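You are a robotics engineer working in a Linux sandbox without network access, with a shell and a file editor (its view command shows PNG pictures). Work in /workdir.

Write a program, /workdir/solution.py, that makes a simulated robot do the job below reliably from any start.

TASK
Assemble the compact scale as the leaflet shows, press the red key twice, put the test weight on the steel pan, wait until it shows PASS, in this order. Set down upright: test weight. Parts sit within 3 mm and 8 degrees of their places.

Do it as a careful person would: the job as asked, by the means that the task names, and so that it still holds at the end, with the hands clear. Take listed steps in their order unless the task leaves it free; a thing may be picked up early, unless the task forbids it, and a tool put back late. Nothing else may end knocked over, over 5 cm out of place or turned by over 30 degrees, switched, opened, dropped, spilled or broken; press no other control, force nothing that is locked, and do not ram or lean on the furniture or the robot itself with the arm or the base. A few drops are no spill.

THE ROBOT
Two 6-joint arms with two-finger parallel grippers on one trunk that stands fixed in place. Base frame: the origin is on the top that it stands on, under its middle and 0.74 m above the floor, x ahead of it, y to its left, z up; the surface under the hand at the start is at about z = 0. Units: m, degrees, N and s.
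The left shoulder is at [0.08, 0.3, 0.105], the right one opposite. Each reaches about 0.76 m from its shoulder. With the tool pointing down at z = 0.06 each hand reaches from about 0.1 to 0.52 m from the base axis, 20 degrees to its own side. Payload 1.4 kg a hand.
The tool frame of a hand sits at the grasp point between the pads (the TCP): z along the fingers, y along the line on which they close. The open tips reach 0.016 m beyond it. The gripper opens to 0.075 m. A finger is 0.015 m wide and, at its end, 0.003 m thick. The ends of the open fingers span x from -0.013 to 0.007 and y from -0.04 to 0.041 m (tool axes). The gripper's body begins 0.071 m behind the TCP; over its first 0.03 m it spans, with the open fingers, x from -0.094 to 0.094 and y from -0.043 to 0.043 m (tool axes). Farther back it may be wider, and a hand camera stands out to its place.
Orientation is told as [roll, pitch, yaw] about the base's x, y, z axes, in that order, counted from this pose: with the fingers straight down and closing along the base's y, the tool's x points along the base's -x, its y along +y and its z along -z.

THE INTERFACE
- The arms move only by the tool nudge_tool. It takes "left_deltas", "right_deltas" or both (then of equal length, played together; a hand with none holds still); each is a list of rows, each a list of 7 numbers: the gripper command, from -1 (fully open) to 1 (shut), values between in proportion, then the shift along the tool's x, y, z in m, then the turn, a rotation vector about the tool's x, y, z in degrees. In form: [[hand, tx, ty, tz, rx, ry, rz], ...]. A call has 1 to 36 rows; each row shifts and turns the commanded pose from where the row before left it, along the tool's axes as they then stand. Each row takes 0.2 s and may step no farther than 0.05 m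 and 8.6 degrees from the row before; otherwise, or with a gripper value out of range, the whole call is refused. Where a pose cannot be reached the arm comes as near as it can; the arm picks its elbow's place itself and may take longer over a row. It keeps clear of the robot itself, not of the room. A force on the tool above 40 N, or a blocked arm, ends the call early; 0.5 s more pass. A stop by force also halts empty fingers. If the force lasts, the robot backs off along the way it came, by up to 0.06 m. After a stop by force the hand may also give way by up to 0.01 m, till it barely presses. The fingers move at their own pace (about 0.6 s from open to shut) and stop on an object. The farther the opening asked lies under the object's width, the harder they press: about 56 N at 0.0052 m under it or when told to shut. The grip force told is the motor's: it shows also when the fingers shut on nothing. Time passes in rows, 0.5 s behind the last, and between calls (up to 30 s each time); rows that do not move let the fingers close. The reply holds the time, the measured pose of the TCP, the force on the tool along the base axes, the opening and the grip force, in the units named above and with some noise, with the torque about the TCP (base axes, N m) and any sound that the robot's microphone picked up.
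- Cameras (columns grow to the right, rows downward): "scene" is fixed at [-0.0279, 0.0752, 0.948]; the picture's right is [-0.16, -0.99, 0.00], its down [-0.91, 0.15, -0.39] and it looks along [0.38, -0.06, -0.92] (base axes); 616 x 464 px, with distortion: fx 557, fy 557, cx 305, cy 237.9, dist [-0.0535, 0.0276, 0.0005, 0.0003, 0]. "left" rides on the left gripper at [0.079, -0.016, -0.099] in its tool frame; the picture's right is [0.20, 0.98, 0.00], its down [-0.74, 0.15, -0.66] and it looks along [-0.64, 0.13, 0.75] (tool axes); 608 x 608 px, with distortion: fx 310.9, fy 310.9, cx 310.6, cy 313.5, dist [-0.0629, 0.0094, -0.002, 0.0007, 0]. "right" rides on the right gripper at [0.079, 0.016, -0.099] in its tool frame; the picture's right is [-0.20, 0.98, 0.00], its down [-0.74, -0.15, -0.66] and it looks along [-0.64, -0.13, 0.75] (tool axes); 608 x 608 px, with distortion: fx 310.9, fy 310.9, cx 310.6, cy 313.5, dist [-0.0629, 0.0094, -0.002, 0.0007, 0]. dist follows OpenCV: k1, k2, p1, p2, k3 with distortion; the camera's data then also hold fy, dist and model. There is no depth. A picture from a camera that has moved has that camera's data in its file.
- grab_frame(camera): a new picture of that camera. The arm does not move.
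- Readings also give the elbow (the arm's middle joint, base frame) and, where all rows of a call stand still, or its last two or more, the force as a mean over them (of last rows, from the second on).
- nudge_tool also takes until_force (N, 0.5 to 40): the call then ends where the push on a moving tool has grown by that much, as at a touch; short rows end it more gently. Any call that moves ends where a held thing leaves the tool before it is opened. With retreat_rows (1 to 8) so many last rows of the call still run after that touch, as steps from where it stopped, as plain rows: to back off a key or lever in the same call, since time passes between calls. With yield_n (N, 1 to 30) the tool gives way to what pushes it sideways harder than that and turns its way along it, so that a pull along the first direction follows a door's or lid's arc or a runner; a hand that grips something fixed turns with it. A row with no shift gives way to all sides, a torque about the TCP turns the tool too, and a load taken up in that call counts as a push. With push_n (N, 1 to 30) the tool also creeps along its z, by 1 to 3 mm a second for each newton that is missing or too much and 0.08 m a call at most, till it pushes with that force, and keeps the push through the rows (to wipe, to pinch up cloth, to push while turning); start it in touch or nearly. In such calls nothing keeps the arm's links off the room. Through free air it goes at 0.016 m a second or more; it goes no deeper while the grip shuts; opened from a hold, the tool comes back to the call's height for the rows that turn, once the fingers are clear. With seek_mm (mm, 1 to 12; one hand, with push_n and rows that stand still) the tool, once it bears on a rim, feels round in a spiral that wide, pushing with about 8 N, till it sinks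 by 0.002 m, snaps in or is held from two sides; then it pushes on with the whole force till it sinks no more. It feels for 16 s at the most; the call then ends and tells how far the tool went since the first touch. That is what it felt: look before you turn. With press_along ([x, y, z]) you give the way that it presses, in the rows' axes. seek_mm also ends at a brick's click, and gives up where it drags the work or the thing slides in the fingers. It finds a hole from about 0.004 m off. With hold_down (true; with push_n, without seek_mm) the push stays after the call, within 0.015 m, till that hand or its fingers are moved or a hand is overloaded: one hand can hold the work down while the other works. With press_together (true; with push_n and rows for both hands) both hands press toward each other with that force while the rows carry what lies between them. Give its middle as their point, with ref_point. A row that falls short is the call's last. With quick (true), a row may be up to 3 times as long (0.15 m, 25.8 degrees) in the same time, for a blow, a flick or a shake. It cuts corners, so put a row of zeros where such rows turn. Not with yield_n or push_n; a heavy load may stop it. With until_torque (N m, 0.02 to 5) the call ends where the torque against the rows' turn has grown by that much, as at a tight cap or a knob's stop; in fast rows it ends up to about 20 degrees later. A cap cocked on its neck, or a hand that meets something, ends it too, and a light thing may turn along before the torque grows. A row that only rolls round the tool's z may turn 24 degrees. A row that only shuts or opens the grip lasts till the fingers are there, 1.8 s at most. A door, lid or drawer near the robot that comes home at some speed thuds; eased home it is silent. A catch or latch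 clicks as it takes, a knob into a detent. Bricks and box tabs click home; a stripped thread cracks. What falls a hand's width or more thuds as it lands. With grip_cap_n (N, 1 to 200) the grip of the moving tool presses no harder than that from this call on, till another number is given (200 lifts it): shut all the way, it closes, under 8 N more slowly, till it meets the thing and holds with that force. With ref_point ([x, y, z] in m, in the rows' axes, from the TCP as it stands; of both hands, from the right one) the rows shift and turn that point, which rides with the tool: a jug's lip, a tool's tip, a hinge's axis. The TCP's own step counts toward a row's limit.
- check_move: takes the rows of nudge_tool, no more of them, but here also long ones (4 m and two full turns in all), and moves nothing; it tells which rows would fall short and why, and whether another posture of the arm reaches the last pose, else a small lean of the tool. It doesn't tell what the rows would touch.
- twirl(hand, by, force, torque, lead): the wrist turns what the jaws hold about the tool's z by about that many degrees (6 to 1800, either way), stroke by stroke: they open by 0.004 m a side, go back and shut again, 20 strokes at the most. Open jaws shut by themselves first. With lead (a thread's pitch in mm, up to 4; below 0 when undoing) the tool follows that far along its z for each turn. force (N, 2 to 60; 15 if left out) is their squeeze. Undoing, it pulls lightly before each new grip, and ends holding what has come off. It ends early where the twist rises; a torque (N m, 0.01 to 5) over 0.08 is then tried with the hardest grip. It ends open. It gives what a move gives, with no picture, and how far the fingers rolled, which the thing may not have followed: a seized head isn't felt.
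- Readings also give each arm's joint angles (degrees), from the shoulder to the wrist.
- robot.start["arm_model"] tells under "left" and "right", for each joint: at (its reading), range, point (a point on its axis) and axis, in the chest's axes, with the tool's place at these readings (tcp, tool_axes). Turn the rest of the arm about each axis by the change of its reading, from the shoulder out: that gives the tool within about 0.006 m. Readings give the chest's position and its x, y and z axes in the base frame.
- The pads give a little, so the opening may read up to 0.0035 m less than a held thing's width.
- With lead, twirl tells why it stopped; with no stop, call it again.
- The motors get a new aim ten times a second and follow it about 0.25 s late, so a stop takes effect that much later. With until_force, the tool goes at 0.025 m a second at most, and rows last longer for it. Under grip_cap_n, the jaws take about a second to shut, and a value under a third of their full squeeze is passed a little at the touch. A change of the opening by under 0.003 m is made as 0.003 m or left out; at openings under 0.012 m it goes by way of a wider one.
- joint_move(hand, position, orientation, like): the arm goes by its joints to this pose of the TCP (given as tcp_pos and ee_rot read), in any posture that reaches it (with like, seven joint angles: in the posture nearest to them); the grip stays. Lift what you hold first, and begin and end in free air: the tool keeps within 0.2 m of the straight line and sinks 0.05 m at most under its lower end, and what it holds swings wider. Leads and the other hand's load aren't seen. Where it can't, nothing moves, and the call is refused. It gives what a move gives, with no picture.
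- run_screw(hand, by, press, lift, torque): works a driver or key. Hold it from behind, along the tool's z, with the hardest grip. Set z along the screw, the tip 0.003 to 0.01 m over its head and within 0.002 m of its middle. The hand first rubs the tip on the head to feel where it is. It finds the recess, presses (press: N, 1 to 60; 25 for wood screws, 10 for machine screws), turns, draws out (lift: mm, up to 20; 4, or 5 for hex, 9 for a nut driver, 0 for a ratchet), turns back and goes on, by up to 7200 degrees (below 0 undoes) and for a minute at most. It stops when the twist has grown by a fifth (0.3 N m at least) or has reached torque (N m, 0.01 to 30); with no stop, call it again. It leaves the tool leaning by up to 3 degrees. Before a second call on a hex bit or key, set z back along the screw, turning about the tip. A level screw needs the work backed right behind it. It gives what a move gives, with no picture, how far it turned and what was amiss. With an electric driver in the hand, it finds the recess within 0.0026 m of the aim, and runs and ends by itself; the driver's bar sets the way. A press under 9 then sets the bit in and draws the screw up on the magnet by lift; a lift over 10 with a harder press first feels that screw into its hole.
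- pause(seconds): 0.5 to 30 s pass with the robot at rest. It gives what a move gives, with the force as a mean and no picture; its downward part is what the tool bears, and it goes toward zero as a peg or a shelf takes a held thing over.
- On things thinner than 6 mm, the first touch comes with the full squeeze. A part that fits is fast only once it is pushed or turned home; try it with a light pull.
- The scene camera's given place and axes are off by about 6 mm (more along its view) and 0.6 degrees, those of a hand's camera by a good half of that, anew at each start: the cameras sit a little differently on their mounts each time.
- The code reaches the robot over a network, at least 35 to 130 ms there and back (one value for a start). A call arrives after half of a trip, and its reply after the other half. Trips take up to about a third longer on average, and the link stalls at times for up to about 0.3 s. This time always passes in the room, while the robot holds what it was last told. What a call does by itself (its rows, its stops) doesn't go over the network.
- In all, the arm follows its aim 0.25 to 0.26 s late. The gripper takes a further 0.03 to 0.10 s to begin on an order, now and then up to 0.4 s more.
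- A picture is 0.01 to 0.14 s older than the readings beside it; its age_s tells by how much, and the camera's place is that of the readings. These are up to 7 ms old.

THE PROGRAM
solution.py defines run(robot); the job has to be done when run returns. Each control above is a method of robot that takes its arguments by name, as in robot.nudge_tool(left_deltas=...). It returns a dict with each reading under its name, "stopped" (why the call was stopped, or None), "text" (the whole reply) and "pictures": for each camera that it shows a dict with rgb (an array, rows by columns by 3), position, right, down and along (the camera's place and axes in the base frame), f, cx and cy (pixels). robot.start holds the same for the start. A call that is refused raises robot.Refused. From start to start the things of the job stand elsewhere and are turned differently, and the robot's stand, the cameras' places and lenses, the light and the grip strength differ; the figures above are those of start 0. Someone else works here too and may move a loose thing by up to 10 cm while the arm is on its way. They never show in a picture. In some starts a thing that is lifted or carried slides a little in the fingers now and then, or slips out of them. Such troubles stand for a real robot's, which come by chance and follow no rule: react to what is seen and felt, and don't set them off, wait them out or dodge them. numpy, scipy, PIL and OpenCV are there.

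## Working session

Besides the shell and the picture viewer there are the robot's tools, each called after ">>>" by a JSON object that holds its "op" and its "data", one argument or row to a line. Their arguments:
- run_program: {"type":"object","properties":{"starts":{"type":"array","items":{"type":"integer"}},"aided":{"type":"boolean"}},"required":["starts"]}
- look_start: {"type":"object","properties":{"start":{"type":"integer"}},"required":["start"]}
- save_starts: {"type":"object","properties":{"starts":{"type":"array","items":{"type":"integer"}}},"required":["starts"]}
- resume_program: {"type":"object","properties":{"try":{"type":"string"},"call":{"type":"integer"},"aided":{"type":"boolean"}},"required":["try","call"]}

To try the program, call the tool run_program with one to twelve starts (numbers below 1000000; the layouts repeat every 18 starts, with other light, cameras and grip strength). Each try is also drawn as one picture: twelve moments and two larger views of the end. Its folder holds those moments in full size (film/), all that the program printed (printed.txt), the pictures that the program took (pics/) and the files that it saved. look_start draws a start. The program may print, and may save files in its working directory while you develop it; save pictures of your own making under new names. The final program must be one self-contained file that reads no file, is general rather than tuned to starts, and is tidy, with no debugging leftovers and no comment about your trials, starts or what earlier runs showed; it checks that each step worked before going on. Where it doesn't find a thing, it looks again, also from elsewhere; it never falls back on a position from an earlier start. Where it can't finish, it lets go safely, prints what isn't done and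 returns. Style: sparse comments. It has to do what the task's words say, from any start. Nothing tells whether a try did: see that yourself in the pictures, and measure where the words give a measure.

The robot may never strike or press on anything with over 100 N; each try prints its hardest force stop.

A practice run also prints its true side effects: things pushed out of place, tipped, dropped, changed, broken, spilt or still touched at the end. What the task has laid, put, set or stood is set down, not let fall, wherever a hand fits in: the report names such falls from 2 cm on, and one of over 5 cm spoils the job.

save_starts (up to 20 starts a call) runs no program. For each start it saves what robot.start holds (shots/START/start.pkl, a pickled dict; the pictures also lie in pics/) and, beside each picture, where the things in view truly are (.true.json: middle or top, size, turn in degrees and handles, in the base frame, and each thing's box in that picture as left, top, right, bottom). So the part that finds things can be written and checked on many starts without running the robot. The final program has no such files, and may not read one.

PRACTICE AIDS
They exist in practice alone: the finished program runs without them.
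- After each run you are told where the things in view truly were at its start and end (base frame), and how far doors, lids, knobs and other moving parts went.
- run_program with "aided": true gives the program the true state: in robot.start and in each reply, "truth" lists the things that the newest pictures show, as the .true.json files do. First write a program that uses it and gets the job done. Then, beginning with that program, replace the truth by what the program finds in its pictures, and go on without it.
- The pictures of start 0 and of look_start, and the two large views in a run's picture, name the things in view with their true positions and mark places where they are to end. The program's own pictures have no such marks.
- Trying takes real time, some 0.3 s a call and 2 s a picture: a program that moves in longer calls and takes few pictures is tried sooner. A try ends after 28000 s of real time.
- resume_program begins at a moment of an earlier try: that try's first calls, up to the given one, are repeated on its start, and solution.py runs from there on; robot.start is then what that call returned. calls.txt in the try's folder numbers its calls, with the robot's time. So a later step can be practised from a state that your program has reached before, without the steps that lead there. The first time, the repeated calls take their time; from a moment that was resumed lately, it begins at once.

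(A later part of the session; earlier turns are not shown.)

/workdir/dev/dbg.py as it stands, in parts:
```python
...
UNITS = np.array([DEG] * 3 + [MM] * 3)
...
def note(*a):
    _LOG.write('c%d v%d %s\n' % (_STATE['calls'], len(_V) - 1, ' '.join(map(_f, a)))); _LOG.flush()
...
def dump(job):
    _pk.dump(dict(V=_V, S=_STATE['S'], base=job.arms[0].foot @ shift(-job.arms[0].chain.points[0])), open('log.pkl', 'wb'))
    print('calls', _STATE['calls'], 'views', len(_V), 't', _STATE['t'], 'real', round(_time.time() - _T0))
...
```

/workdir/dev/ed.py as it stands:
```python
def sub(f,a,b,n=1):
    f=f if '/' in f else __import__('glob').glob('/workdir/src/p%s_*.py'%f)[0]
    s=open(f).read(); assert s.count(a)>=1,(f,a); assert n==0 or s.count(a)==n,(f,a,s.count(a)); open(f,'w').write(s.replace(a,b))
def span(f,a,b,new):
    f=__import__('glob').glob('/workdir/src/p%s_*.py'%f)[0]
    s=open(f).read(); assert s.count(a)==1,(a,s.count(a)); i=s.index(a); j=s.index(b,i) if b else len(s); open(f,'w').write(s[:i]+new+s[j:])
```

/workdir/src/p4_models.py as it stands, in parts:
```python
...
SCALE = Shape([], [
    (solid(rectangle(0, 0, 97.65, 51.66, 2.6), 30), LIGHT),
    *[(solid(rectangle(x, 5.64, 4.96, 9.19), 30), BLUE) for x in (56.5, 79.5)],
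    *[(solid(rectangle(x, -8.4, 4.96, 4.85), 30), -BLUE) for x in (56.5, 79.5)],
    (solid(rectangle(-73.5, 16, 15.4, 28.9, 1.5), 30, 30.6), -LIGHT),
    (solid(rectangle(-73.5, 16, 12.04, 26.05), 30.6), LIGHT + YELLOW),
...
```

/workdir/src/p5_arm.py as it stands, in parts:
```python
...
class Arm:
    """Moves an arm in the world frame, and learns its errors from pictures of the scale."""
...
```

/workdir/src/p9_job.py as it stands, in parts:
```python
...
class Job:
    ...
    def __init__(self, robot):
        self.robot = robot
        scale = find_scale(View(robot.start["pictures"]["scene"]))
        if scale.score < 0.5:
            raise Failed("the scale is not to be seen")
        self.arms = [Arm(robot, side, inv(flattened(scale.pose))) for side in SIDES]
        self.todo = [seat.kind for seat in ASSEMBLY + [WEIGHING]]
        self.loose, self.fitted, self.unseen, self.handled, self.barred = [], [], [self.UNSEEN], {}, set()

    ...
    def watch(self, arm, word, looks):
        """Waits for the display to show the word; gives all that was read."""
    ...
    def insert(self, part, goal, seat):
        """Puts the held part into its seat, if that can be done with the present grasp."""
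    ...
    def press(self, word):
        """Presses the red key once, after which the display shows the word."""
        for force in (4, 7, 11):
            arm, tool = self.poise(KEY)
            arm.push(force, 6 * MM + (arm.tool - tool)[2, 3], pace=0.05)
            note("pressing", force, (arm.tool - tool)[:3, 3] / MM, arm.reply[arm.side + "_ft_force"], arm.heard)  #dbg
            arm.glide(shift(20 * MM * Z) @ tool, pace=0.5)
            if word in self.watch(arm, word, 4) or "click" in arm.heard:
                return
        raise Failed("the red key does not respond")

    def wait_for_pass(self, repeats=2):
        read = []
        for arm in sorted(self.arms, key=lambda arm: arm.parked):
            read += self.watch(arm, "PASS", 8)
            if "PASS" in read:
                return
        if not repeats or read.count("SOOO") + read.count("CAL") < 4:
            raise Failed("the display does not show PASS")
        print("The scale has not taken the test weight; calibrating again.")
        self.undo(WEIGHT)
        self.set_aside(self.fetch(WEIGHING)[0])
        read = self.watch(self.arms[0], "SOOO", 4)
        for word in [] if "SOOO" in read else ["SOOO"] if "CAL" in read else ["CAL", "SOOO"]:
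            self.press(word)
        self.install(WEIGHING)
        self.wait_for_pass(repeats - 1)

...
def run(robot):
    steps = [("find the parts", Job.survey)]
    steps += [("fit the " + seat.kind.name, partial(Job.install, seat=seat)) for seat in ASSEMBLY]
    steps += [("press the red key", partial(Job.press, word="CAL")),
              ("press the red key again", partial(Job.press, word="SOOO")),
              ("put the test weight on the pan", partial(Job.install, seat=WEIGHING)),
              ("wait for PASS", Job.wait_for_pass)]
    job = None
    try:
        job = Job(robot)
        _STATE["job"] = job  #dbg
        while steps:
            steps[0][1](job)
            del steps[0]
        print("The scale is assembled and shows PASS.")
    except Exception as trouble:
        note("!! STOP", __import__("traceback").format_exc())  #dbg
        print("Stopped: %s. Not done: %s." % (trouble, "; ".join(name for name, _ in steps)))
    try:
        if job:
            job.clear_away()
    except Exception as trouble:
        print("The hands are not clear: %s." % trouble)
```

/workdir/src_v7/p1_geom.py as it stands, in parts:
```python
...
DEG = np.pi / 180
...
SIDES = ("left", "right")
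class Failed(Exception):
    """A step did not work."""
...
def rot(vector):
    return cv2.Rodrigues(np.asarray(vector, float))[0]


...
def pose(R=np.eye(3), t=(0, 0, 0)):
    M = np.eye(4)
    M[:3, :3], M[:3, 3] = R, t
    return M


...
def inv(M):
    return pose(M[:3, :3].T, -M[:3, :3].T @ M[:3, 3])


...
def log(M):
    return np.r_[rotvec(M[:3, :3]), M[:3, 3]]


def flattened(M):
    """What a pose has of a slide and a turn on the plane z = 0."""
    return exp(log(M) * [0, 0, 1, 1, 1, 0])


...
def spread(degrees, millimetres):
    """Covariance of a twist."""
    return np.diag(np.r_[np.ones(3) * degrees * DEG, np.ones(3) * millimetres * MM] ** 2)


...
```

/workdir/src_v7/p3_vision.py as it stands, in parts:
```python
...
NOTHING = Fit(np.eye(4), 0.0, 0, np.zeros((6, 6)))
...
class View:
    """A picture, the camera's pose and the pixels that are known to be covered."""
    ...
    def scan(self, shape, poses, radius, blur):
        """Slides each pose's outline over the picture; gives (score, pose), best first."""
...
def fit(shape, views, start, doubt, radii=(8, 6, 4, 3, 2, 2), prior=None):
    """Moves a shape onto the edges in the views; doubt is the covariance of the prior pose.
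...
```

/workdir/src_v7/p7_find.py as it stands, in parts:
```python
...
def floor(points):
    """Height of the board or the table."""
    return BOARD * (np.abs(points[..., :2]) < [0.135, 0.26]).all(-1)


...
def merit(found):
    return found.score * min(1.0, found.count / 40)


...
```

```bash
cd /workdir && python3 - <<'E'
import sys; sys.path.insert(0,'dev')
from ed import *
sub('9','''"""Presses the red key once, after which the display shows the word."""''','''"""Presses the red key once, after which the display should show the word; gives all that was read."""''')
sub('9','''            if word in self.watch(arm, word, 4) or "click" in arm.heard:
                return
        raise Failed("the red key does not respond")
''','''            read = self.watch(arm, word, 4)
            if word in read or "click" in arm.heard:
                return read
        raise Failed("the red key does not respond")

    def call_for_weight(self, read=()):
        """Presses the red key until the display asks for the test weight, which takes two presses from a plain reading."""
        if CALIBRATING not in read and ASKING not in read:
            read = self.press(CALIBRATING)
        if ASKING not in read:
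            self.press(ASKING)
''')
sub('9','''        read = self.watch(self.arms[0], "SOOO", 4)
        for word in [] if "SOOO" in read else ["SOOO"] if "CAL" in read else ["CAL", "SOOO"]:
            self.press(word)
''','''        self.call_for_weight(self.watch(self.arms[0], ASKING, 4))
''')
sub('9','read.count("SOOO") + read.count("CAL")','read.count(ASKING) + read.count(CALIBRATING)')
sub('9','''    steps += [("press the red key", partial(Job.press, word="CAL")),
              ("press the red key again", partial(Job.press, word="SOOO")),
''','''    steps += [("press the red key twice", Job.call_for_weight),
''')
E
cat src/p7_find.py
```

```text
# ---------------------------------------------------------------- finding parts

SURE = 0.8
CELL = 2 * MM
GRID = np.stack(np.meshgrid(np.arange(-0.32, 0.15, CELL), np.arange(-0.46, 0.46, CELL), indexing="ij"), -1)
OVERHEAD = View(dict(rgb=np.zeros((200, 200, 3)), f=2000.0, cx=100, cy=100, right=X, down=-Y, along=-Z, position=2 * Z))


def find_scale(view):
    """The scale's pose in the base frame, from the scene camera."""
    poses = [pose(rot(Z * yaw * DEG), [x, y, 0]) for x in (0.28, 0.38) for y in (-0.15, 0, 0.15) for yaw in (-4, 0, 4)]
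    tries = [fit(SCALE, [view], M, spread(1, 10), (4, 3, 3, 2, 2)) for _, M in view.scan(SCALE, poses, 45, 1.5)[:3]]
    return max(tries, key=merit)


def floor(points):
    """Height of the board or the table."""
    return BOARD * (np.abs(points[..., :2]) < [0.135, 0.26]).all(-1)


GROUND = cv2.GaussianBlur(floor(GRID), (0, 0), 5)


def attitudes(kind, rest, step):
    """The part at rest on the plane z = 0 with its middle over the origin, turned all ways."""
    tipped = rot(Y * np.pi / 2) if rest == "lying" else np.eye(3)
    M = pose(tipped, -tipped @ kind.middle)
    M = shift(-move(M, kind.corners)[:, 2].min() * Z) @ M
    return [turn(Z * yaw * DEG) @ M for yaw in range(0, 360 if rest == "lying" else 1 if kind.round else 180, step)]


def unsigned(normals):
    return normals ** 2 / (np.abs(normals) + 1e-9)


def edge_map(views, heights, colour):
    """Outward normals, as complex numbers, of the outlines that the views agree on.

    A view sees the foot of a wall that faces it, and the top of one that faces away.
    """
    total, weights = np.zeros(GRID.shape[:2], complex), np.ones(GRID.shape[:2])
    for view, (height, facing) in itertools.product(views, zip(heights, (1, -1))):
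        points = np.dstack([GRID, GROUND + height])
        pixels, sight = view.project(points), view.pose[:3, 3] - points
        seen = cv2.erode((view.shows(pixels) & (norm(view.flatten(points)[0]) < 1.5)).astype(np.uint8), disc(2))
        weight = seen * sight[..., 2] ** 3 / norm(sight) ** 5
        image = view.sample(pixels, cv2.GaussianBlur(view.image, (0, 0), 1.0))
        fall = -(cv2.Sobel(image, -1, 0, 1) + 1j * cv2.Sobel(image, -1, 1, 0)) / 4
        if colour.any():
            fall = fall @ colour
            fall *= facing * (fall * np.conj(sight @ [1, 1j, 0])).real > 0
        else:
            fall = unsigned(fall @ np.c_[LIGHT, GREEN]).sum(-1)
        total += weight * fall / (np.abs(fall) + 15)
        weights += weight / 2
    return total / weights


def template(kind, M):
    """What edge_map shows of a part at the pose M. A lying mirror shows streaks along its axis."""
    colour, kernel = kind.shape.solids[0][1], np.zeros((61, 61), complex)
    for slim in (1, 0.7, 0.4) if abs(M[2, 2]) < 0.5 and not colour.any() else (1,):
        edges = OVERHEAD.edges(Shape([(c * [slim, slim, 1], tint) for c, tint in kind.shape.solids]), M, 1.0)
        normals = edges.normals @ [1, -1j]
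        normals = normals * np.sign(edges.colours @ colour) if colour.any() else unsigned(normals)
        cells = (move(M, edges.points)[:, :2] / CELL).round().astype(int) + 30
        np.add.at(kernel, tuple(cells.T), normals / len(cells))
    return kernel


def suspects(kind, views, rest, count):
    """Poses at which the part's outline from above best matches the views."""
    poses = attitudes(kind, rest, 10)
    heights = move(poses[0], kind.shape.solids[0][0])[:, 2]
    heights = [heights.mean()] * 2 if rest == "lying" else [heights.min(), heights.max()]
    field = edge_map(views, heights, kind.shape.solids[0][1])
    responses = np.array([sum(cv2.filter2D(np.float32(part(field)), -1, np.float32(part(kernel)))
                              for part in (np.real, np.imag)) for kernel in (template(kind, M) for M in poses)])
    best = cv2.GaussianBlur(responses.max(0), (0, 0), 0.8)
    peaks = np.argwhere((best == cv2.dilate(best, disc(5))) & (best > 0.05))
    return [shift([*GRID[i, j], 0]) @ poses[responses[:, i, j].argmax()]
            for i, j in sorted(peaks, key=lambda peak: -best[tuple(peak)])[:count]]


def restings(kind, M):
    """Ways in which a part that is seen from above like M may rest on the board, the table or both."""
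    middle, corners = move(M, kind.middle), move(M, kind.corners)
    heights = floor(corners)
    poses = [shift(Z * height) @ M for height in np.unique(heights)[::-1]]
    if len(poses) > 1:
        beyond = np.abs(middle[:2]) - [0.135, 0.26]
        out = np.eye(3)[beyond.argmax()] * np.sign(middle[beyond.argmax()])
        overhang = ((corners - middle) @ out).max() + beyond.max()
        lean = rot(np.cross(Z, out) * np.arcsin(min(BOARD / max(overhang, MM), 0.6)))
        edge = (middle - out * beyond.max()) * [1, 1, 0]
        poses.append(pose(lean, edge + BOARD * Z) @ shift(-edge) @ M)
    return poses


def clearest(views, kind, M, count):
    """The views that show most of the part, largest and with least glare."""
    points = move(M, kind.corners[::len(kind.corners) // 24 + 1])
    shown = np.array([view.shows(view.project(points)).mean() * (norm(view.flatten(points)[0]).max() < 1.5)
                      for view in views])
    sights = np.array([view.pose[:3, 3] for view in views]) - points.mean(0)
    merits = shown ** 2 * sights[:, 2] / norm(sights) ** 2 * (shown.max() > 0.55)
    if kind.shape.glossy:
        top = move(M, 0.3 * kind.middle + 0.7 * kind.shape.marks[0][0])[None]
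        merits *= [1 - 0.8 * (view.sample(view.project(top)).min(-1) > 190).mean() for view in views]
    return [views[k] for k in np.argsort(-merits)[:count] if merits[k] > 0.3 * merits.max()]


def upturned(views, M):
    """Whether the views show a level's brass foot where its lime top should be, or the reverse."""
    evidence = 0.0
    for view in views:
        facing = unit(view.pose[:3, 3] - M[:3, 3]) @ M[:3, 2]
        pixels = view.project(move(M, lathe((4.3, 15 * (facing > 0)))))
        if abs(facing) > 0.25 and view.shows(pixels).all():
            red, green, _ = np.median(view.sample(pixels[None])[0], 0)
            evidence += facing * ((green - red) / (green + red + 1) + 0.03)
    return evidence < 0


def measure(kind, views, M, upward=2.5):
    """Fits a resting part to the views; one that sinks into the floor is lifted and held there."""
    def fitted(start):
        about = adjoint(inv(start) @ shift(move(start, kind.middle)))
        return fit(kind.shape, views, start, about @ spread([4, 4, 8], [5, 5, upward]) @ about.T, (8, 6, 5, 4, 3, 2, 2))

    found = fitted(M)
    if (kind is SEAL and found.pose[2, 2] < 0) or (kind is LEVEL and upturned(views, found.pose)):
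        found = fitted(found.pose @ shift(2 * kind.middle) @ turn(X * np.pi))
    middle = move(found.pose, kind.middle)
    sunk = floor(middle) + kind.size.min() / 2 - middle[2]
    return measure(kind, views, shift(sunk * Z) @ found.pose, 0.05) if sunk > 5 * MM and upward > 1 else found


def polish(kind, views, M):
    """Fits a resting part to the views, and where that is poor tries the neighbourhood too."""
    best, before = measure(kind, views, M), 0.0
    while before + 0.03 < best.score < SURE:
        before, middle = best.score, move(best.pose, kind.middle)
        steps = [shift([*step, 0]) for step in circle(9 * MM, 8)]
        if "lying" in kind.rests:
            steps.append(shift(middle) @ turn(Z * np.pi) @ shift(-middle))
        best = max([best] + [measure(kind, views, step @ best.pose) for step in steps], key=merit)
    return best


def merit(found):
    return found.score * min(1.0, found.count / 40)


def detect(kind, views, hints=()):
    """The best fit of the kind anywhere in the views; hints are poses to be tried first."""
    def tried(method, poses):
        fits = [method(kind, clearest(views, kind, M, 4), M) for M in poses]
        return sorted((found for found in fits if clearest(views, kind, found.pose, 1)), key=merit, reverse=True)

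    results = tried(measure, hints)
    if results and merit(results[0]) > kind.least + 0.15:
        return results[0]
    for rest in kind.rests:
        for seen in suspects(kind, views, rest, 8):
            middle = move(seen, kind.middle)
            for quarter in range(4 if rest == "lying" and kind is not BATTERY else 1):
                results += tried(measure, restings(kind, shift(middle) @ turn(Z * quarter * np.pi / 2) @ shift(-middle) @ seen))
            results.sort(key=merit, reverse=True)
            if results and merit(results[0]) > SURE:
                return results[0]
    return max(tried(polish, [found.pose for found in results[:3]]), key=merit, default=NOTHING)


def perches(kind, terrain, centre):
    """Yields attitudes, each with the places near the centre at which the part sinks lowest in it."""
    span = np.arange(-92, 93, 4) * MM
    places = centre[:2] + np.stack(np.meshgrid(span, span), -1).reshape(-1, 2)
    cells, ground = np.ravel_multi_index(terrain.cells(places), terrain.CELLS), terrain.heights.ravel()
    for flat in (M for rest in kind.rests for M in attitudes(kind, rest, 12)):
        poses = [pose(lean @ flat[:3, :3]) @ shift(-kind.middle) for lean in leanings((7, 14, 22, 31, 41, 52, 65, 80), 45)]
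        heights = []
        for crust in (np.float32(move(M, kind.crust)) for M in poses):
            offsets = (crust[:, :2] / MM).round().astype(int) @ [terrain.CELLS[1], 1]
            heights.append((ground.take(cells + offsets[:, None], mode="clip") - crust[:, 2:]).max(0))
        lowest = np.min(heights, 0)
        for M, height in zip(poses, heights):
            if (height < lowest + 1.5 * MM).any():
                yield M, np.c_[places, height][height < lowest + 1.5 * MM]


def borne(kind, M, terrain):
    """Whether a part at the pose M touches the terrain without being sunk in it."""
    crust = move(M, kind.crust)
    gaps = [crust[:, 2] - heights[terrain.cells(crust)] for heights in (terrain.heights, terrain.widened[1])]
    return (gaps[0] < -6 * MM).mean() < 0.1 and gaps[1].min() < 5 * MM


def sinkage(kind, M, terrain):
    """How deep the foot of a part at the pose M lies in the terrain."""
    crust = move(M, kind.crust)
    foot = crust[crust[:, 2] < crust[:, 2].min() + MM]
    return np.median(terrain.heights[terrain.cells(foot)] - foot[:, 2])


def detect_fallen(kind, views, terrain, centre):
    """The best fit of the kind near the centre, lying on or against anything."""
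    falls, guesses = [view.falls(2.5) for view in views], []
    for M, places in perches(kind, terrain, centre):
        scores = np.zeros(len(places))
        for view, fall in zip(views, falls):
            edges = thinned(view.edges(kind.shape, shift(places[norm(places - centre).argmin()]) @ M), 60)
            if len(edges.points):
                scores += view.agreement(fall, edges, view.project(move(M, edges.points)[:, None] + places))
        guesses.append((scores.max(), shift(places[scores.argmax()]) @ M))
    guesses.sort(key=lambda guess: -guess[0])
    results = [measure(kind, views, M) for _, M in guesses[:25]]
    results += [polish(kind, views, r.pose) for r in sorted(results, key=merit)[-3:]]
    return max((found for found in results if borne(kind, found.pose, terrain)), key=merit, default=NOTHING)


GLYPHS = {"": "", "adef": "C", "abcefg": "A", "def": "L", "abefg": "P", "acdfg": "S", "abcdef": "O"}
SEGMENTS = dict(a=(5.8, 0), b=(2.9, -2.35), c=(-2.9, -2.35), d=(-5.8, 0), e=(-2.9, 2.35), f=(2.9, 2.35), g=(0, 0))


def read_display(view):
    """The four seven-segment characters on the display; 5 reads as S and 0 as O."""
    darkness = []
    for cell, (x, y) in itertools.product(range(4), SEGMENTS.values()):
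        along, across = (X * 1.5, Y) if y else (Y * 0.8, X)
        grid = np.linspace(-1, 1, 7)[:, None, None] * along + np.linspace(-1.8, 1.8, 13)[:, None] * across
        pixels = view.project((grid + [x - 75.6, y + 18.05 - 7.48 * cell, 30.6]) * MM)
        if not view.shows(pixels).all():
            return None
        profile = view.sample(pixels).mean((0, 2))
        darkness.append(1 - profile[4:9].min() / min(profile[:4].max(), profile[9:].max()))
    lit = np.reshape(darkness, (4, 7)) > max(0.04, 0.3 * np.sort(darkness)[-6])
    return "".join(GLYPHS.get("".join(itertools.compress(SEGMENTS, cell)), "?") for cell in lit)
```

```bash
cd /workdir && cat src/p1_geom.py src/p2_kin.py src/p3_vision.py; cat build.py
```

```text
import contextlib
import copy
import itertools
from collections import namedtuple
from functools import partial

import cv2
import numpy as np
from scipy.spatial.transform import Rotation

MM = 1e-3
DEG = np.pi / 180
X, Y, Z = np.eye(3)
DOWN = np.diag([-1.0, 1.0, -1.0])
SIDES = ("left", "right")


class Failed(Exception):
    """A step did not work."""


# ---------------------------------------------------------------- geometry

def rot(vector):
    return cv2.Rodrigues(np.asarray(vector, float))[0]


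def rotvec(R):
    return Rotation.from_matrix(R).as_rotvec()


def pose(R=np.eye(3), t=(0, 0, 0)):
    M = np.eye(4)
    M[:3, :3], M[:3, 3] = R, t
    return M


def shift(t):
    return pose(t=t)


def turn(vector):
    return pose(rot(vector))


def inv(M):
    return pose(M[:3, :3].T, -M[:3, :3].T @ M[:3, 3])


def move(M, points):
    return np.asarray(points) @ M[:3, :3].T + M[:3, 3]


def exp(d):
    return pose(rot(d[:3]), d[3:])


def log(M):
    return np.r_[rotvec(M[:3, :3]), M[:3, 3]]


def flattened(M):
    """What a pose has of a slide and a turn on the plane z = 0."""
    return exp(log(M) * [0, 0, 1, 1, 1, 0])


def adjoint(M):
    """Takes a twist [turn, shift] from the frame M to its parent."""
    R = M[:3, :3]
    return np.block([[R, np.zeros((3, 3))], [np.cross(M[:3, 3], R.T).T, R]])


def spread(degrees, millimetres):
    """Covariance of a twist."""
    return np.diag(np.r_[np.ones(3) * degrees * DEG, np.ones(3) * millimetres * MM] ** 2)


def unit(v):
    return v / (np.linalg.norm(v, axis=-1, keepdims=True) + 1e-12)


def norm(v):
    return np.linalg.norm(v, axis=-1)


def wrap(angle):
    return (angle + np.pi) % (2 * np.pi) - np.pi


def aligning(a, b):
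    """The smallest rotation that takes direction a to direction b."""
    axis = np.cross(a, b)
    return rot(unit(axis) * np.arctan2(norm(axis), a @ b))


def rectangle(x, y, a, b, r=0.0):
    signs = [(1, 1), (-1, 1), (-1, -1), (1, -1)]
    arc = np.linspace(0, np.pi / 2, 5 if r else 1)
    return np.array([[x + sx * (a - r) + r * np.cos(t + k * np.pi / 2),
                      y + sy * (b - r) + r * np.sin(t + k * np.pi / 2)]
                     for k, (sx, sy) in enumerate(signs) for t in arc])


def circle(r, n=36):
    t = np.arange(n) * 2 * np.pi / n
    return r * np.c_[np.cos(t), np.sin(t)]


def solid(outline, *heights):
    """Corners in metres of a prism that is given in millimetres."""
    return np.vstack([np.c_[outline, np.full(len(outline), z)] for z in heights]) * MM


def lathe(*profile):
    """Corners of a round solid; its profile is pairs of radius and height in millimetres."""
    return np.vstack([solid(circle(r), z) for r, z in profile])

# ---------------------------------------------------------------- kinematics

class Chain:
    """Closed-form kinematics of one arm. Joint angles are in radians."""

    def __init__(self, model, chest):
        used = [0, 1, 3, 4, 5, 6]
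        self.low, self.high = np.array(model["range"])[used].T * DEG
        self.home = np.array(model["at"])[used] * DEG
        self.points = np.array(model["point"])[used] + chest
        self.axes = unit(np.array(model["axis"])[used])
        self.tool = pose(Rotation.from_matrix(np.array(model["tool_axes"]).T).as_matrix(), model["tcp"] + chest)
        straight = self.home * [0, 1, 1, 1, 0, 0] + [0, 0, 0, 0, np.pi / 2, 0]
        self.tool, self.points, self.axes = self.frames(straight)
        self.home = straight
        self.signs = np.sign([self.axes[0, 2], self.axes[4, 0], self.axes[5, 2]])
        wrist = self.points[5] + self.axes[5] * ((self.points[4] - self.points[5]) @ self.axes[5])
        self.wrist = move(inv(self.tool), wrist)
        flat = (np.vstack([self.points[:4], wrist]) @ [1, 0, 1j])
        self.shoulder = flat[1] - flat[0].real
        self.links = np.diff(flat[1:])
        self.pitch = np.arctan2(-self.tool[0, 2], -self.tool[2, 2])

    def frames(self, q):
        M, points, axes = np.eye(4), [], []
        for point, axis, angle in zip(self.points, self.axes, q - self.home):
            points.append(move(M, point))
            axes.append(M[:3, :3] @ axis)
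            R = rot(axis * angle)
            M = M @ pose(R, point - R @ point)
        return M @ self.tool, np.array(points), np.array(axes)

    def forward(self, q):
        return self.frames(q)[0]

    def jacobian(self, q):
        """Turn and shift of the tool in base axes for each joint."""
        M, points, axes = self.frames(q)
        return np.vstack([axes.T, np.cross(axes, M[:3, 3] - points).T])

    def solve(self, M):
        """Joint angles for one pose or an array of poses; NaN beyond reach."""
        R = M[..., :3, :3]
        wrist = M[..., :3, 3] + R @ self.wrist
        ground = (wrist - self.points[0]) @ [1, 1j, 0]
        heading = np.angle(ground)
        level = (R[..., 0, :] + 1j * R[..., 1, :]) * np.exp(-1j * heading)[..., None]
        pitch = np.arctan2(-level[..., 2].real, -R[..., 2, 2])
        side = np.arcsin(np.clip(level[..., 2].imag, -1, 1))
        ahead = level.real * np.cos(pitch)[..., None] - R[..., 2, :] * np.sin(pitch)[..., None]
        roll = np.arctan2(-ahead[..., 1], -ahead[..., 0])
        total = pitch - self.pitch
        upper, fore, last = self.links
        reach = np.abs(ground) + 1j * wrist[..., 2] - self.shoulder - last * np.exp(-1j * total)
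        cosine = (np.abs(reach) ** 2 - abs(upper) ** 2 - abs(fore) ** 2) / (2 * abs(upper) * abs(fore))
        bend = np.arccos(np.where(np.abs(cosine) < 1, cosine, np.nan))
        second = bend + np.angle(fore / upper)
        first = np.angle((upper + fore * np.exp(-1j * second)) * np.conj(reach))
        change = [heading * self.signs[0], first, second, total - first - second,
                  side * self.signs[1], roll * self.signs[2]]
        return self.home + np.stack(change, -1)

    def margin(self, q):
        """Distance to the nearest joint limit."""
        return np.nan_to_num(np.minimum(q - self.low, self.high - q).min(-1), nan=-1.0)



# ---------------------------------------------------------------- vision

# Colour weights: the inside of an outline is higher in this channel than its outside.
LIGHT = np.array([0.33, 0.34, 0.33])
BLUE = np.array([-0.7, 0.0, 0.7])
RED = np.array([0.7, -0.35, -0.35])
YELLOW = np.array([0.35, 0.35, -0.7])
DARK = np.array([1.5, -4.0, 1.6])
GREEN = np.array([-0.8, 1.6, -0.8])
LIME = np.array([-0.6, 0.9, -0.3])
ANY = np.zeros(3)

Edges = namedtuple("Edges", "points pixels normals colours")
Fit = namedtuple("Fit", "pose score count information")
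NOTHING = Fit(np.eye(4), 0.0, 0, np.zeros((6, 6)))


class Shape:
    """Convex solids that form one silhouette, or lie in layers along z, and convex marks that face away from z = 0.

    Of a sleeve round the z axis only the side towards the camera counts. A glossy shape may also look white.
    """

    def __init__(self, solids, marks=(), layered=False, sleeve=False, glossy=False):
        self.solids, self.marks = list(solids), list(marks)
        self.layered, self.sleeve, self.glossy = layered, sleeve, glossy


class View:
    """A picture, the camera's pose and the pixels that are known to be covered."""

    def __init__(self, picture):
        self.image = picture["rgb"].astype(np.float32)
        self.size = np.array(self.image.shape[1::-1])
        self.focal = np.array([picture["f"], picture.get("fy", picture["f"])])
        self.centre = np.array([picture["cx"], picture["cy"]])
        self.dist = np.array(picture.get("dist", np.zeros(5)), float)
        axes = np.array([picture["right"], picture["down"], picture["along"]]).T
        self.pose = pose(Rotation.from_matrix(axes).as_matrix(), picture["position"])
        self.covered = np.zeros(self.image.shape[:2], np.uint8)

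    def flatten(self, points):
        local = move(inv(self.pose), points)
        depth = np.maximum(local[..., 2:], 0.01)
        return local[..., :2] / depth, depth[..., 0]

    def ahead(self, corners, M):
        """The part of a convex solid at pose M that lies in front of the camera."""
        depth = move(inv(self.pose) @ M, corners)[:, 2] - 0.02
        front, back = depth > 0, depth <= 0
        if front.all() or back.all():
            return corners
        share = (depth[front, None] / (depth[front, None] - depth[back]))[..., None]
        return np.vstack([corners[front], *(corners[front, None] * (1 - share) + corners[back] * share)])

    def distort(self, flat):
        k1, k2, p1, p2, k3 = self.dist
        x, y = flat[..., 0], flat[..., 1]
        r = np.minimum(x * x + y * y, 3.0)
        gain = 1 + r * (k1 + r * (k2 + r * k3))
        bent = [x * gain + 2 * p1 * x * y + p2 * (r + 2 * x * x), y * gain + p1 * (r + 2 * y * y) + 2 * p2 * x * y]
        return np.stack(bent, -1) * self.focal + self.centre

    def project(self, points):
        return self.distort(self.flatten(points)[0])

    def shows(self, pixels):
        inside = ((pixels > 3) & (pixels < self.size - 4)).all(-1)
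        index = np.clip(pixels, 0, self.size - 1).round().astype(int)
        return inside & (self.covered[index[..., 1], index[..., 0]] == 0)

    def sample(self, pixels, image=None):
        return cv2.remap(self.image if image is None else image, pixels.astype(np.float32), None,
                         cv2.INTER_LINEAR, borderMode=cv2.BORDER_REPLICATE)

    def without(self, solids, border=3):
        """This view with the given convex solids covered."""
        other = copy.copy(self)
        other.covered = self.covered.copy()
        for corners in solids:
            flat, depth = self.flatten(self.ahead(corners, np.eye(4)))
            if depth.max() > 0.02:
                hull = cv2.convexHull(np.clip(flat, -4, 4).astype(np.float32))[:, 0]
                rim = np.linspace(hull, np.roll(hull, -1, 0), 6, axis=1).reshape(-1, 2)
                rim = [self.distort(rim).round().astype(np.int32)]
                cv2.fillPoly(other.covered, rim, 1)
                cv2.polylines(other.covered, rim, True, 1, 2 * border + 1)
        return other

    def edges(self, shape, M, step=3.0):
        """Evenly spaced points on the visible outlines of a shape at pose M."""
        eye = move(inv(M), self.pose[:3, 3])
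        pieces = shape.solids + [mark for mark in shape.marks if eye[2] / mark[0][-1, 2] > 1]
        ends, sides = [], []
        for corners, _ in pieces:
            corners = self.ahead(corners, M)
            flat, depth = self.flatten(move(M, corners))
            hull = cv2.convexHull((flat * 300).astype(np.float32), returnPoints=False)[:, 0]
            ends.append(np.c_[corners / depth[:, None], 1 / depth, flat][hull])
            sides.append(len(hull))
        first, last = np.vstack(ends), np.vstack([np.roll(e, -1, 0) for e in ends])
        owner = np.repeat(np.arange(len(pieces)), sides)
        along = (last - first)[:, 4:]
        outward = unit(along[:, ::-1] * [1, -1])
        run = np.r_[0, np.cumsum(norm(along) * self.focal[0])]
        at = np.arange(step / 2, run[-1], step)
        side = np.searchsorted(run, at, "right") - 1
        mixed = first[side] + (last - first)[side] * ((at - run[side]) / np.diff(run)[side])[:, None]
        flat = mixed[:, 4:]
        pixels = self.distort(flat)
        keep = self.shows(pixels) & (mixed[:, 3] < 40) & (norm(flat) < 1.6)
        if len(shape.solids) > 1:
            beyond = (flat + outward[side] * 1.5 / self.focal[0]) @ outward.T - (first[:, 4:] * outward).sum(1)
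            inside = np.maximum.reduceat(beyond, np.r_[0, np.cumsum(sides)[:-1]], 1)[:, :len(shape.solids)] < 0
            if shape.layered:
                distances = np.array([abs(eye[2] - corners[:, 2].mean()) for corners, _ in pieces])
                inside &= distances[:len(shape.solids)] < distances[owner[side], None]
            keep &= ~inside.any(1) | (owner[side] >= len(shape.solids))
        tangent = self.distort(flat + 1e-4 * unit(along)[side]) - pixels
        colours = np.array([colour for _, colour in pieces])[owner[side]]
        points = mixed[:, :3] / mixed[:, 3:4]
        if shape.sleeve:
            keep &= (unit(points[:, :2]) * unit((eye - points)[:, :2])).sum(1) > -0.15
        found = points, pixels, unit(tangent[:, ::-1] * [1, -1]), colours
        return Edges(*[a[keep] for a in found])

    def search(self, edges, radius, glossy):
        """Distance along each normal to the likeliest edge, and that edge's contrast."""
        steps = np.arange(-radius - 1.5, radius + 1.6, 0.5)
        line = edges.pixels[:, None] + steps[:, None] * edges.normals[:, None]
        aside = edges.normals[:, None, ::-1] * [1, -1]
        profile = (self.sample(line - aside) + self.sample(line) + self.sample(line + aside)) / 3
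        change = (profile[:, :-4] + profile[:, 1:-3] - profile[:, 3:-1] - profile[:, 4:]) / 2
        fall = contrast(change, edges.colours)
        if glossy:
            fall = np.maximum(fall, change @ LIGHT / 3 * (profile[:, :-4].min(-1) > 190))
        steps, left, middle, right = steps[3:-3], fall[:, :-2], fall[:, 1:-1], fall[:, 2:]
        merit = np.sqrt(np.maximum(middle, 0)) * np.exp(-0.5 * (steps / radius) ** 2)
        merit *= (middle >= left) & (middle > right) & self.shows(line[:, 3:-3])
        best = np.arange(len(merit)), merit.argmax(1)
        bend = np.minimum(left[best] - 2 * middle[best] + right[best], -1e-6)
        offset = steps[best[1]] + 0.25 * np.clip((left[best] - right[best]) / bend, -1, 1)
        return offset, np.where(merit[best] > 0, middle[best], 0)

    def slopes(self, edges, M):
        """How far each edge point moves along its normal under a twist of the shape."""
        points = move(M, edges.points)
        change = self.project(points[:, None] + 1e-5 * M[:3, :3].T) - self.project(points)[:, None]
        gradient = (change * edges.normals[:, None]).sum(-1) / 1e-5
        return np.c_[np.cross(edges.points, gradient), gradient]

    def falls(self, blur):
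        soft = cv2.GaussianBlur(self.image, (0, 0), blur)
        return [cv2.Sobel(soft, -1, *order) * (-blur / 4) for order in ((1, 0), (0, 1))]

    def agreement(self, falls, edges, at):
        """For each column of pixels, how well the picture shows the edges with their points there."""
        fall = sum(self.sample(at, f) * n[:, None, None] for f, n in zip(falls, edges.normals.T))
        return (np.tanh(contrast(fall, edges.colours) / 12) * self.shows(at)).sum(0) / (len(at) + 5)

    def scan(self, shape, poses, radius, blur):
        """Slides each pose's outline over the picture; gives (score, pose), best first."""
        falls, span = self.falls(blur), np.arange(0, radius + 1, blur)
        span = np.r_[-span[:0:-1], span]
        slides = np.stack(np.meshgrid(span, span), -1).reshape(-1, 2)
        results = []
        for M in poses:
            edges = thinned(self.edges(shape, M), 120)
            if len(edges.points) < 8:
                continue
            score = self.agreement(falls, edges, edges.pixels[:, None] + slides)
            J = self.slopes(edges, M)[:, 3:] @ M[:2, :3].T
            d = np.linalg.solve(J.T @ J + np.eye(2), J.T @ edges.normals @ slides[score.argmax()])
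            results.append((score.max(), shift([*d, 0]) @ M))
        return sorted(results, key=lambda result: -result[0])


def thinned(edges, count):
    return Edges(*[a[::len(a) // count + 1] for a in edges])


def contrast(fall, colours):
    signed = np.einsum("nsc,nc->ns", fall, colours)
    blind = ~colours.any(1)
    signed[blind] = norm(fall[blind]) / 2
    return signed


def fit(shape, views, start, doubt, radii=(8, 6, 4, 3, 2, 2), prior=None):
    """Moves a shape onto the edges in the views; doubt is the covariance of the prior pose.

    Where there are several views, each may shift by a pixel or so on its own.
    """
    M, prior, count = start, start if prior is None else prior, len(views)
    stiffness = np.eye(6 + 2 * count) * (2.0 if count > 1 else 1e6)
    stiffness[:6, :6] = np.linalg.inv(doubt)
    shifts = np.zeros((count, 2))
    for radius in radii:
        seen = []
        for k, view in enumerate(views):
            edges = view.edges(shape, M)
            if len(edges.points):
                edges = edges._replace(pixels=edges.pixels + shifts[k])
                J = np.c_[view.slopes(edges, M), np.kron(np.eye(count)[k], edges.normals)]
                seen.append((*view.search(edges, radius, shape.glossy), J))
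        if not seen:
            return NOTHING._replace(pose=M)
        offset, strength, J = (np.concatenate(a) for a in zip(*seen))
        pull, d = stiffness @ np.r_[log(inv(M) @ prior), -shifts.ravel()], np.zeros(len(stiffness))
        for softness in (3, 1.5, 1, 1):
            weight = np.clip(strength / 20, 0, 1) / (1 + ((offset - J @ d) * 4 / radius / softness) ** 2)
            weight /= max(1.0, radius / 2) ** 2
            information = (J.T * weight) @ J
            d = np.linalg.solve(information + stiffness, (J.T * weight) @ offset + pull)
        M, shifts = M @ exp(d[:6]), shifts + d[6:].reshape(-1, 2)
    hits = (np.abs(offset - J @ d) < 0.9) & (strength > 5)
    return Fit(M, hits.mean(), int(hits.sum()), information[:6, :6])

import glob,sys,re
s=''.join(open(f).read().rstrip('\n')+'\n' if i==0 else '\n\n'+open(f).read().strip('\n')+'\n' for i,f in enumerate(sorted(glob.glob('/workdir/src/p*.py'))))
if 'final' in sys.argv:
    s=''.join(l for l in s.splitlines(True) if '#dbg' not in l)
else:
    s+='\n\n'+open('/workdir/dev/dbg.py').read()
    for a in sys.argv[1:]: s+='\n\n'+open(a).read()
compile(s,'solution.py','exec')
open('/workdir/solution.py','w').write(s); print(len(s.splitlines()),'lines')
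```

```bash
cd /workdir && python3 - <<'E'
import sys; sys.path.insert(0,'dev')
from ed import *
span('7','def find_scale(view):','def floor(','''def overviews(robot):
    """Yields views of the table with their doubt: from the scene camera, then from each hand held high."""
    yield View(robot.start["pictures"]["scene"]), spread(1, 10)
    yield View(robot.grab_frame(camera="scene")["pictures"]["scene"]), spread(2, 20)
    for side, inward in zip(SIDES, (-0.04, 0.04)):
        out, back = ({side + "_deltas": [[-1, 0, way * inward, way * -0.025, 0, 0, 0]] * 5} for way in (1, -1))
        robot.nudge_tool(**out)
        view = View(robot.grab_frame(camera=side)["pictures"][side])
        robot.nudge_tool(**back)
        yield view, spread(4, 25)


def find_scale(robot):
    """The scale's pose in the base frame."""
    poses = [pose(rot(Z * yaw * DEG), [x, y, 0]) for x in (0.28, 0.38) for y in (-0.15, 0, 0.15) for yaw in (-4, 0, 4)]
    for view, doubt in overviews(robot):
        found = max((fit(SCALE, [view], M, doubt, (4, 3, 3, 2, 2)) for _, M in view.scan(SCALE, poses, 45, 1.5)[:3]), key=merit, default=NOTHING)
        note("scale", found.score, found.count, log(found.pose) / UNITS)  #dbg
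        if merit(found) > 0.5:
            return found.pose
    raise Failed("the scale is not to be seen")


''')
sub('9','''        scale = find_scale(View(robot.start["pictures"]["scene"]))
        if scale.score < 0.5:
            raise Failed("the scale is not to be seen")
        self.arms = [Arm(robot, side, inv(flattened(scale.pose))) for side in SIDES]
''','''        base = inv(flattened(find_scale(robot)))
        self.arms = [Arm(robot, side, base) for side in SIDES]
''')
sub('7','''SEGMENTS = dict(''','''CALIBRATING, ASKING, PASSED = "CAL", "SOOO", "PASS"
SEGMENTS = dict(''')
sub('9','''self.watch(arm, "PASS", 8)
            if "PASS" in read:''','''self.watch(arm, PASSED, 8)
            if PASSED in read:''')
E
cat > dev/e_noscene.py <<'E'
def _run(robot):
    import pickle
    vs = list(overviews(robot))
    pickle.dump([(v.__dict__, d) for v, d in vs], open('ov.pkl', 'wb'))
    _STATE["job"] = Job(robot)
E
python3 build.py dev/e_noscene.py
```

```text
1941 lines
```

>>> {"op": "run_program", "data": {
  "starts": [68,75,79],
  "aided": true
}}

```text
start 68: the program ran to its end; ended at 5 s after 7 calls; force stops 0; side effects: none; picture: runs/048_start68/film.png
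truly, at the start (base frame, m): dust seal middle [0.335, 0.021, 0.014], turned 56.0 degrees; steel pan middle [0.47, 0.027, 0.014], turned 6.0 degrees; pan guard middle [0.456, -0.336, 0.018], turned -10.0 degrees; penlight battery middle [0.308, -0.195, 0.016], turned 37.0 degrees; penlight battery middle [0.279, 0.16, 0.016], turned 110.0 degrees; battery cover middle [0.474, 0.133, 0.018], turned -112.0 degrees; bubble level middle [0.262, -0.206, 0.017], turned 88.0 degrees; pan support middle [0.322, -0.273, 0.016], turned -154.0 degrees; red key middle [0.305, -0.132, 0.031], slid to -0.0 (shut 0.0, open 0.002); test weight middle [0.239, -0.291, 0.042], turned -99.0 degrees; steel pan top [0.47, 0.027, 0.019], turned 6.0 degrees; compact scale middle [0.368, -0.098, 0.03], turned -90.0 degrees; grey key middle [0.282, -0.132, 0.031], slid to -0.0 (shut 0.0, open 0.002); scale job board middle [0.368, -0.098, 0.012], turned -90.0 degrees; leaflet middle [0.628, -0.098, 0.133], turned -90.0 degrees; duster middle [0.618, 0.602, 0.021], its own corners [[0.557, 0.575, 0.001], [0.523, 0.651, 0.004], [0.632, 0.551, 0.042], [0.673, 0.518, 0.001]], 21% lying open
truly, at the end (base frame, m): dust seal middle [0.335, 0.021, 0.014], turned 56.0 degrees; steel pan middle [0.47, 0.027, 0.014], turned 6.0 degrees; pan guard middle [0.456, -0.336, 0.018], turned -10.0 degrees; penlight battery middle [0.308, -0.195, 0.016], turned 37.0 degrees; penlight battery middle [0.279, 0.16, 0.016], turned 110.0 degrees; battery cover middle [0.474, 0.133, 0.018], turned -112.0 degrees; bubble level middle [0.262, -0.206, 0.017], turned 88.0 degrees; pan support middle [0.322, -0.273, 0.016], turned -154.0 degrees; red key middle [0.305, -0.132, 0.031], slid to -0.0 (shut 0.0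, open 0.002); test weight middle [0.239, -0.291, 0.042], turned -99.0 degrees; steel pan top [0.47, 0.027, 0.019], turned 6.0 degrees; compact scale middle [0.368, -0.098, 0.03], turned -90.0 degrees; duster middle [0.618, 0.602, 0.021], its own corners [[0.557, 0.575, 0.001], [0.523, 0.651, 0.004], [0.632, 0.551, 0.042], [0.673, 0.518, 0.001]], 21% lying open; grey key middle [0.282, -0.132, 0.031], slid to -0.0 (shut 0.0, open 0.002); scale job board middle [0.368, -0.098, 0.012], turned -90.0 degrees; leaflet middle [0.628, -0.098, 0.133], turned -90.0 degrees
truly, parts that move: red key slides from 0 (shut) to 2 (open) mm: -0 at the start, -0 to -0 on the way, -0 at the end; grey key slides from 0 (shut) to 2 (open) mm: -0 at the start, -0 to -0 on the way, -0 at the end
calls 7 views 0 t 5.3 real 6

start 75: the program ran to its end; ended at 6 s after 7 calls; force stops 0; side effects: none; picture: runs/048_start75/film.png
truly, at the start (base frame, m): dust seal middle [0.218, 0.199, 0.014], turned -97.0 degrees; steel pan middle [0.363, -0.073, 0.014], turned -90.0 degrees; pan guard middle [0.4, -0.21, 0.018], turned -65.0 degrees; penlight battery middle [0.119, 0.13, 0.007], turned -85.0 degrees; penlight battery middle [0.3, 0.308, 0.016], turned -135.0 degrees; battery cover middle [0.433, 0.185, 0.018], turned 15.0 degrees; bubble level middle [0.227, 0.278, 0.017], turned 95.0 degrees; pan support middle [0.193, -0.05, 0.016], turned 95.0 degrees; red key middle [0.255, 0.018, 0.031], slid to -0.0 (shut 0.0, open 0.002); test weight middle [0.189, -0.143, 0.042], turned -116.0 degrees; steel pan top [0.363, -0.073, 0.019], turned -90.0 degrees; compact scale middle [0.318, 0.052, 0.03], turned -90.0 degrees; scale job board middle [0.318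, 0.052, 0.012], turned -90.0 degrees; leaflet middle [0.584, 0.043, 0.133], turned -89.0 degrees; grey key middle [0.232, 0.018, 0.031], slid to -0.0 (shut 0.0, open 0.002)
truly, at the end (base frame, m): dust seal middle [0.218, 0.199, 0.014], turned -97.0 degrees; steel pan middle [0.363, -0.073, 0.014], turned -90.0 degrees; pan guard middle [0.4, -0.21, 0.018], turned -65.0 degrees; penlight battery middle [0.119, 0.13, 0.007], turned -85.0 degrees; penlight battery middle [0.3, 0.308, 0.016], turned -135.0 degrees; battery cover middle [0.433, 0.185, 0.018], turned 15.0 degrees; bubble level middle [0.227, 0.278, 0.017], turned 95.0 degrees; pan support middle [0.193, -0.05, 0.016], turned 95.0 degrees; red key middle [0.255, 0.018, 0.031], slid to -0.0 (shut 0.0, open 0.002); test weight middle [0.189, -0.143, 0.042], turned -116.0 degrees; steel pan top [0.363, -0.073, 0.019], turned -90.0 degrees; compact scale middle [0.318, 0.052, 0.03], turned -90.0 degrees; duster middle [0.568, 0.752, 0.021], its own corners [[0.507, 0.725, 0.001], [0.473, 0.801, 0.004], [0.582, 0.701, 0.042], [0.623, 0.668, 0.001]], 21% lying open; scale job board middle [0.318, 0.052, 0.012], turned -90.0 degrees; leaflet middle [0.584, 0.043, 0.133], turned -89.0 degrees
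truly, parts that move: red key slides from 0 (shut) to 2 (open) mm: -0 at the start, -0 to -0 on the way, -0 at the end; grey key slides from 0 (shut) to 2 (open) mm: -0 at the start, -0 to -0 on the way, -0 at the end
calls 7 views 0 t 5.8 real 6

start 79: the program ran to its end; ended at 5 s after 7 calls; force stops 0; side effects: none; picture: runs/048_start79/film.png
truly, at the start (base frame, m): dust seal middle [0.293, 0.218, 0.011], turned -74.0 degrees; steel pan middle [0.413, -0.173, 0.014], turned -90.0 degrees; pan guard middle [0.462, -0.261, 0.018], turned -143.0 degrees; penlight battery middle [0.32, 0.14, 0.016], turned 127.0 degrees; penlight battery middle [0.287, 0.283, 0.007], turned -39.0 degrees; battery cover middle [0.448, 0.203, 0.018], turned 172.0 degrees; bubble level middle [0.243, 0.087, 0.017], turned -23.0 degrees; pan support middle [0.376, -0.275, 0.016], turned 3.0 degrees; red key middle [0.305, -0.082, 0.031], slid to -0.0 (shut 0.0, open 0.002); test weight middle [0.237, -0.287, 0.042], turned 14.0 degrees; steel pan top [0.413, -0.173, 0.019], turned -90.0 degrees; compact scale middle [0.368, -0.048, 0.03], turned -90.0 degrees; grey key middle [0.282, -0.082, 0.031], slid to -0.0 (shut 0.0, open 0.002); scale job board middle [0.368, -0.048, 0.012], turned -90.0 degrees; leaflet middle [0.628, -0.048, 0.133], turned -90.0 degrees; duster middle [0.618, 0.652, 0.021], its own corners [[0.557, 0.625, 0.001], [0.523, 0.701, 0.004], [0.632, 0.601, 0.042], [0.673, 0.568, 0.001]], 21% lying open
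truly, at the end (base frame, m): dust seal middle [0.293, 0.218, 0.011], turned -74.0 degrees; steel pan middle [0.413, -0.173, 0.014], turned -90.0 degrees; pan guard middle [0.462, -0.261, 0.018], turned -143.0 degrees; penlight battery middle [0.32, 0.14, 0.016], turned 127.0 degrees; penlight battery middle [0.287, 0.283, 0.007], turned -39.0 degrees; battery cover middle [0.448, 0.203, 0.018], turned 172.0 degrees; bubble level middle [0.243, 0.087, 0.017], turned -23.0 degrees; pan support middle [0.376, -0.275, 0.016], turned 3.0 degrees; red key middle [0.305, -0.082, 0.031], slid to -0.0 (shut 0.0, open 0.002); test weight middle [0.237, -0.287, 0.042], turned 14.0 degrees; steel pan top [0.413, -0.173, 0.019], turned -90.0 degrees; compact scale middle [0.368, -0.048, 0.03], turned -90.0 degrees; duster middle [0.618, 0.652, 0.021], its own corners [[0.557, 0.625, 0.001], [0.523, 0.701, 0.004], [0.632, 0.601, 0.042], [0.673, 0.568, 0.001]], 21% lying open; grey key middle [0.282, -0.082, 0.031], slid to -0.0 (shut 0.0, open 0.002); scale job board middle [0.368, -0.048, 0.012], turned -90.0 degrees
truly, parts that move: red key slides from 0 (shut) to 2 (open) mm: -0 at the start, -0 to -0 on the way, -0 at the end; grey key slides from 0 (shut) to 2 (open) mm: -0 at the start, -0 to -0 on the way, -0 at the end
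calls 7 views 0 t 5.5 real 7
```

```bash
cd /workdir; ls; wc -l src/*.py; ls runs | tail -8; cat build.py; cat dev/e_noscene.py
```

```text
build.py
dev
pics
runs
shots
solution.py
src
src_v1
src_v2
src_v3
src_v4
src_v5
src_v6
src_v7
start0
v
  117 src/p1_geom.py
   67 src/p2_kin.py
  219 src/p3_vision.py
  189 src/p4_models.py
  221 src/p5_arm.py
  100 src/p6_terrain.py
  256 src/p7_find.py
   76 src/p8_plan.py
  633 src/p9_job.py
 1878 total
047_start79
047_start80
047_start81
047_start82
047_start83
048_start68
048_start75
048_start79
import glob,sys,re
s=''.join(open(f).read().rstrip('\n')+'\n' if i==0 else '\n\n'+open(f).read().strip('\n')+'\n' for i,f in enumerate(sorted(glob.glob('/workdir/src/p*.py'))))
if 'final' in sys.argv:
    s=''.join(l for l in s.splitlines(True) if '#dbg' not in l)
else:
    s+='\n\n'+open('/workdir/dev/dbg.py').read()
    for a in sys.argv[1:]: s+='\n\n'+open(a).read()
compile(s,'solution.py','exec')
open('/workdir/solution.py','w').write(s); print(len(s.splitlines()),'lines')
def _run(robot):
    import pickle
    vs = list(overviews(robot))
    pickle.dump([(v.__dict__, d) for v, d in vs], open('ov.pkl', 'wb'))
    _STATE["job"] = Job(robot)
```

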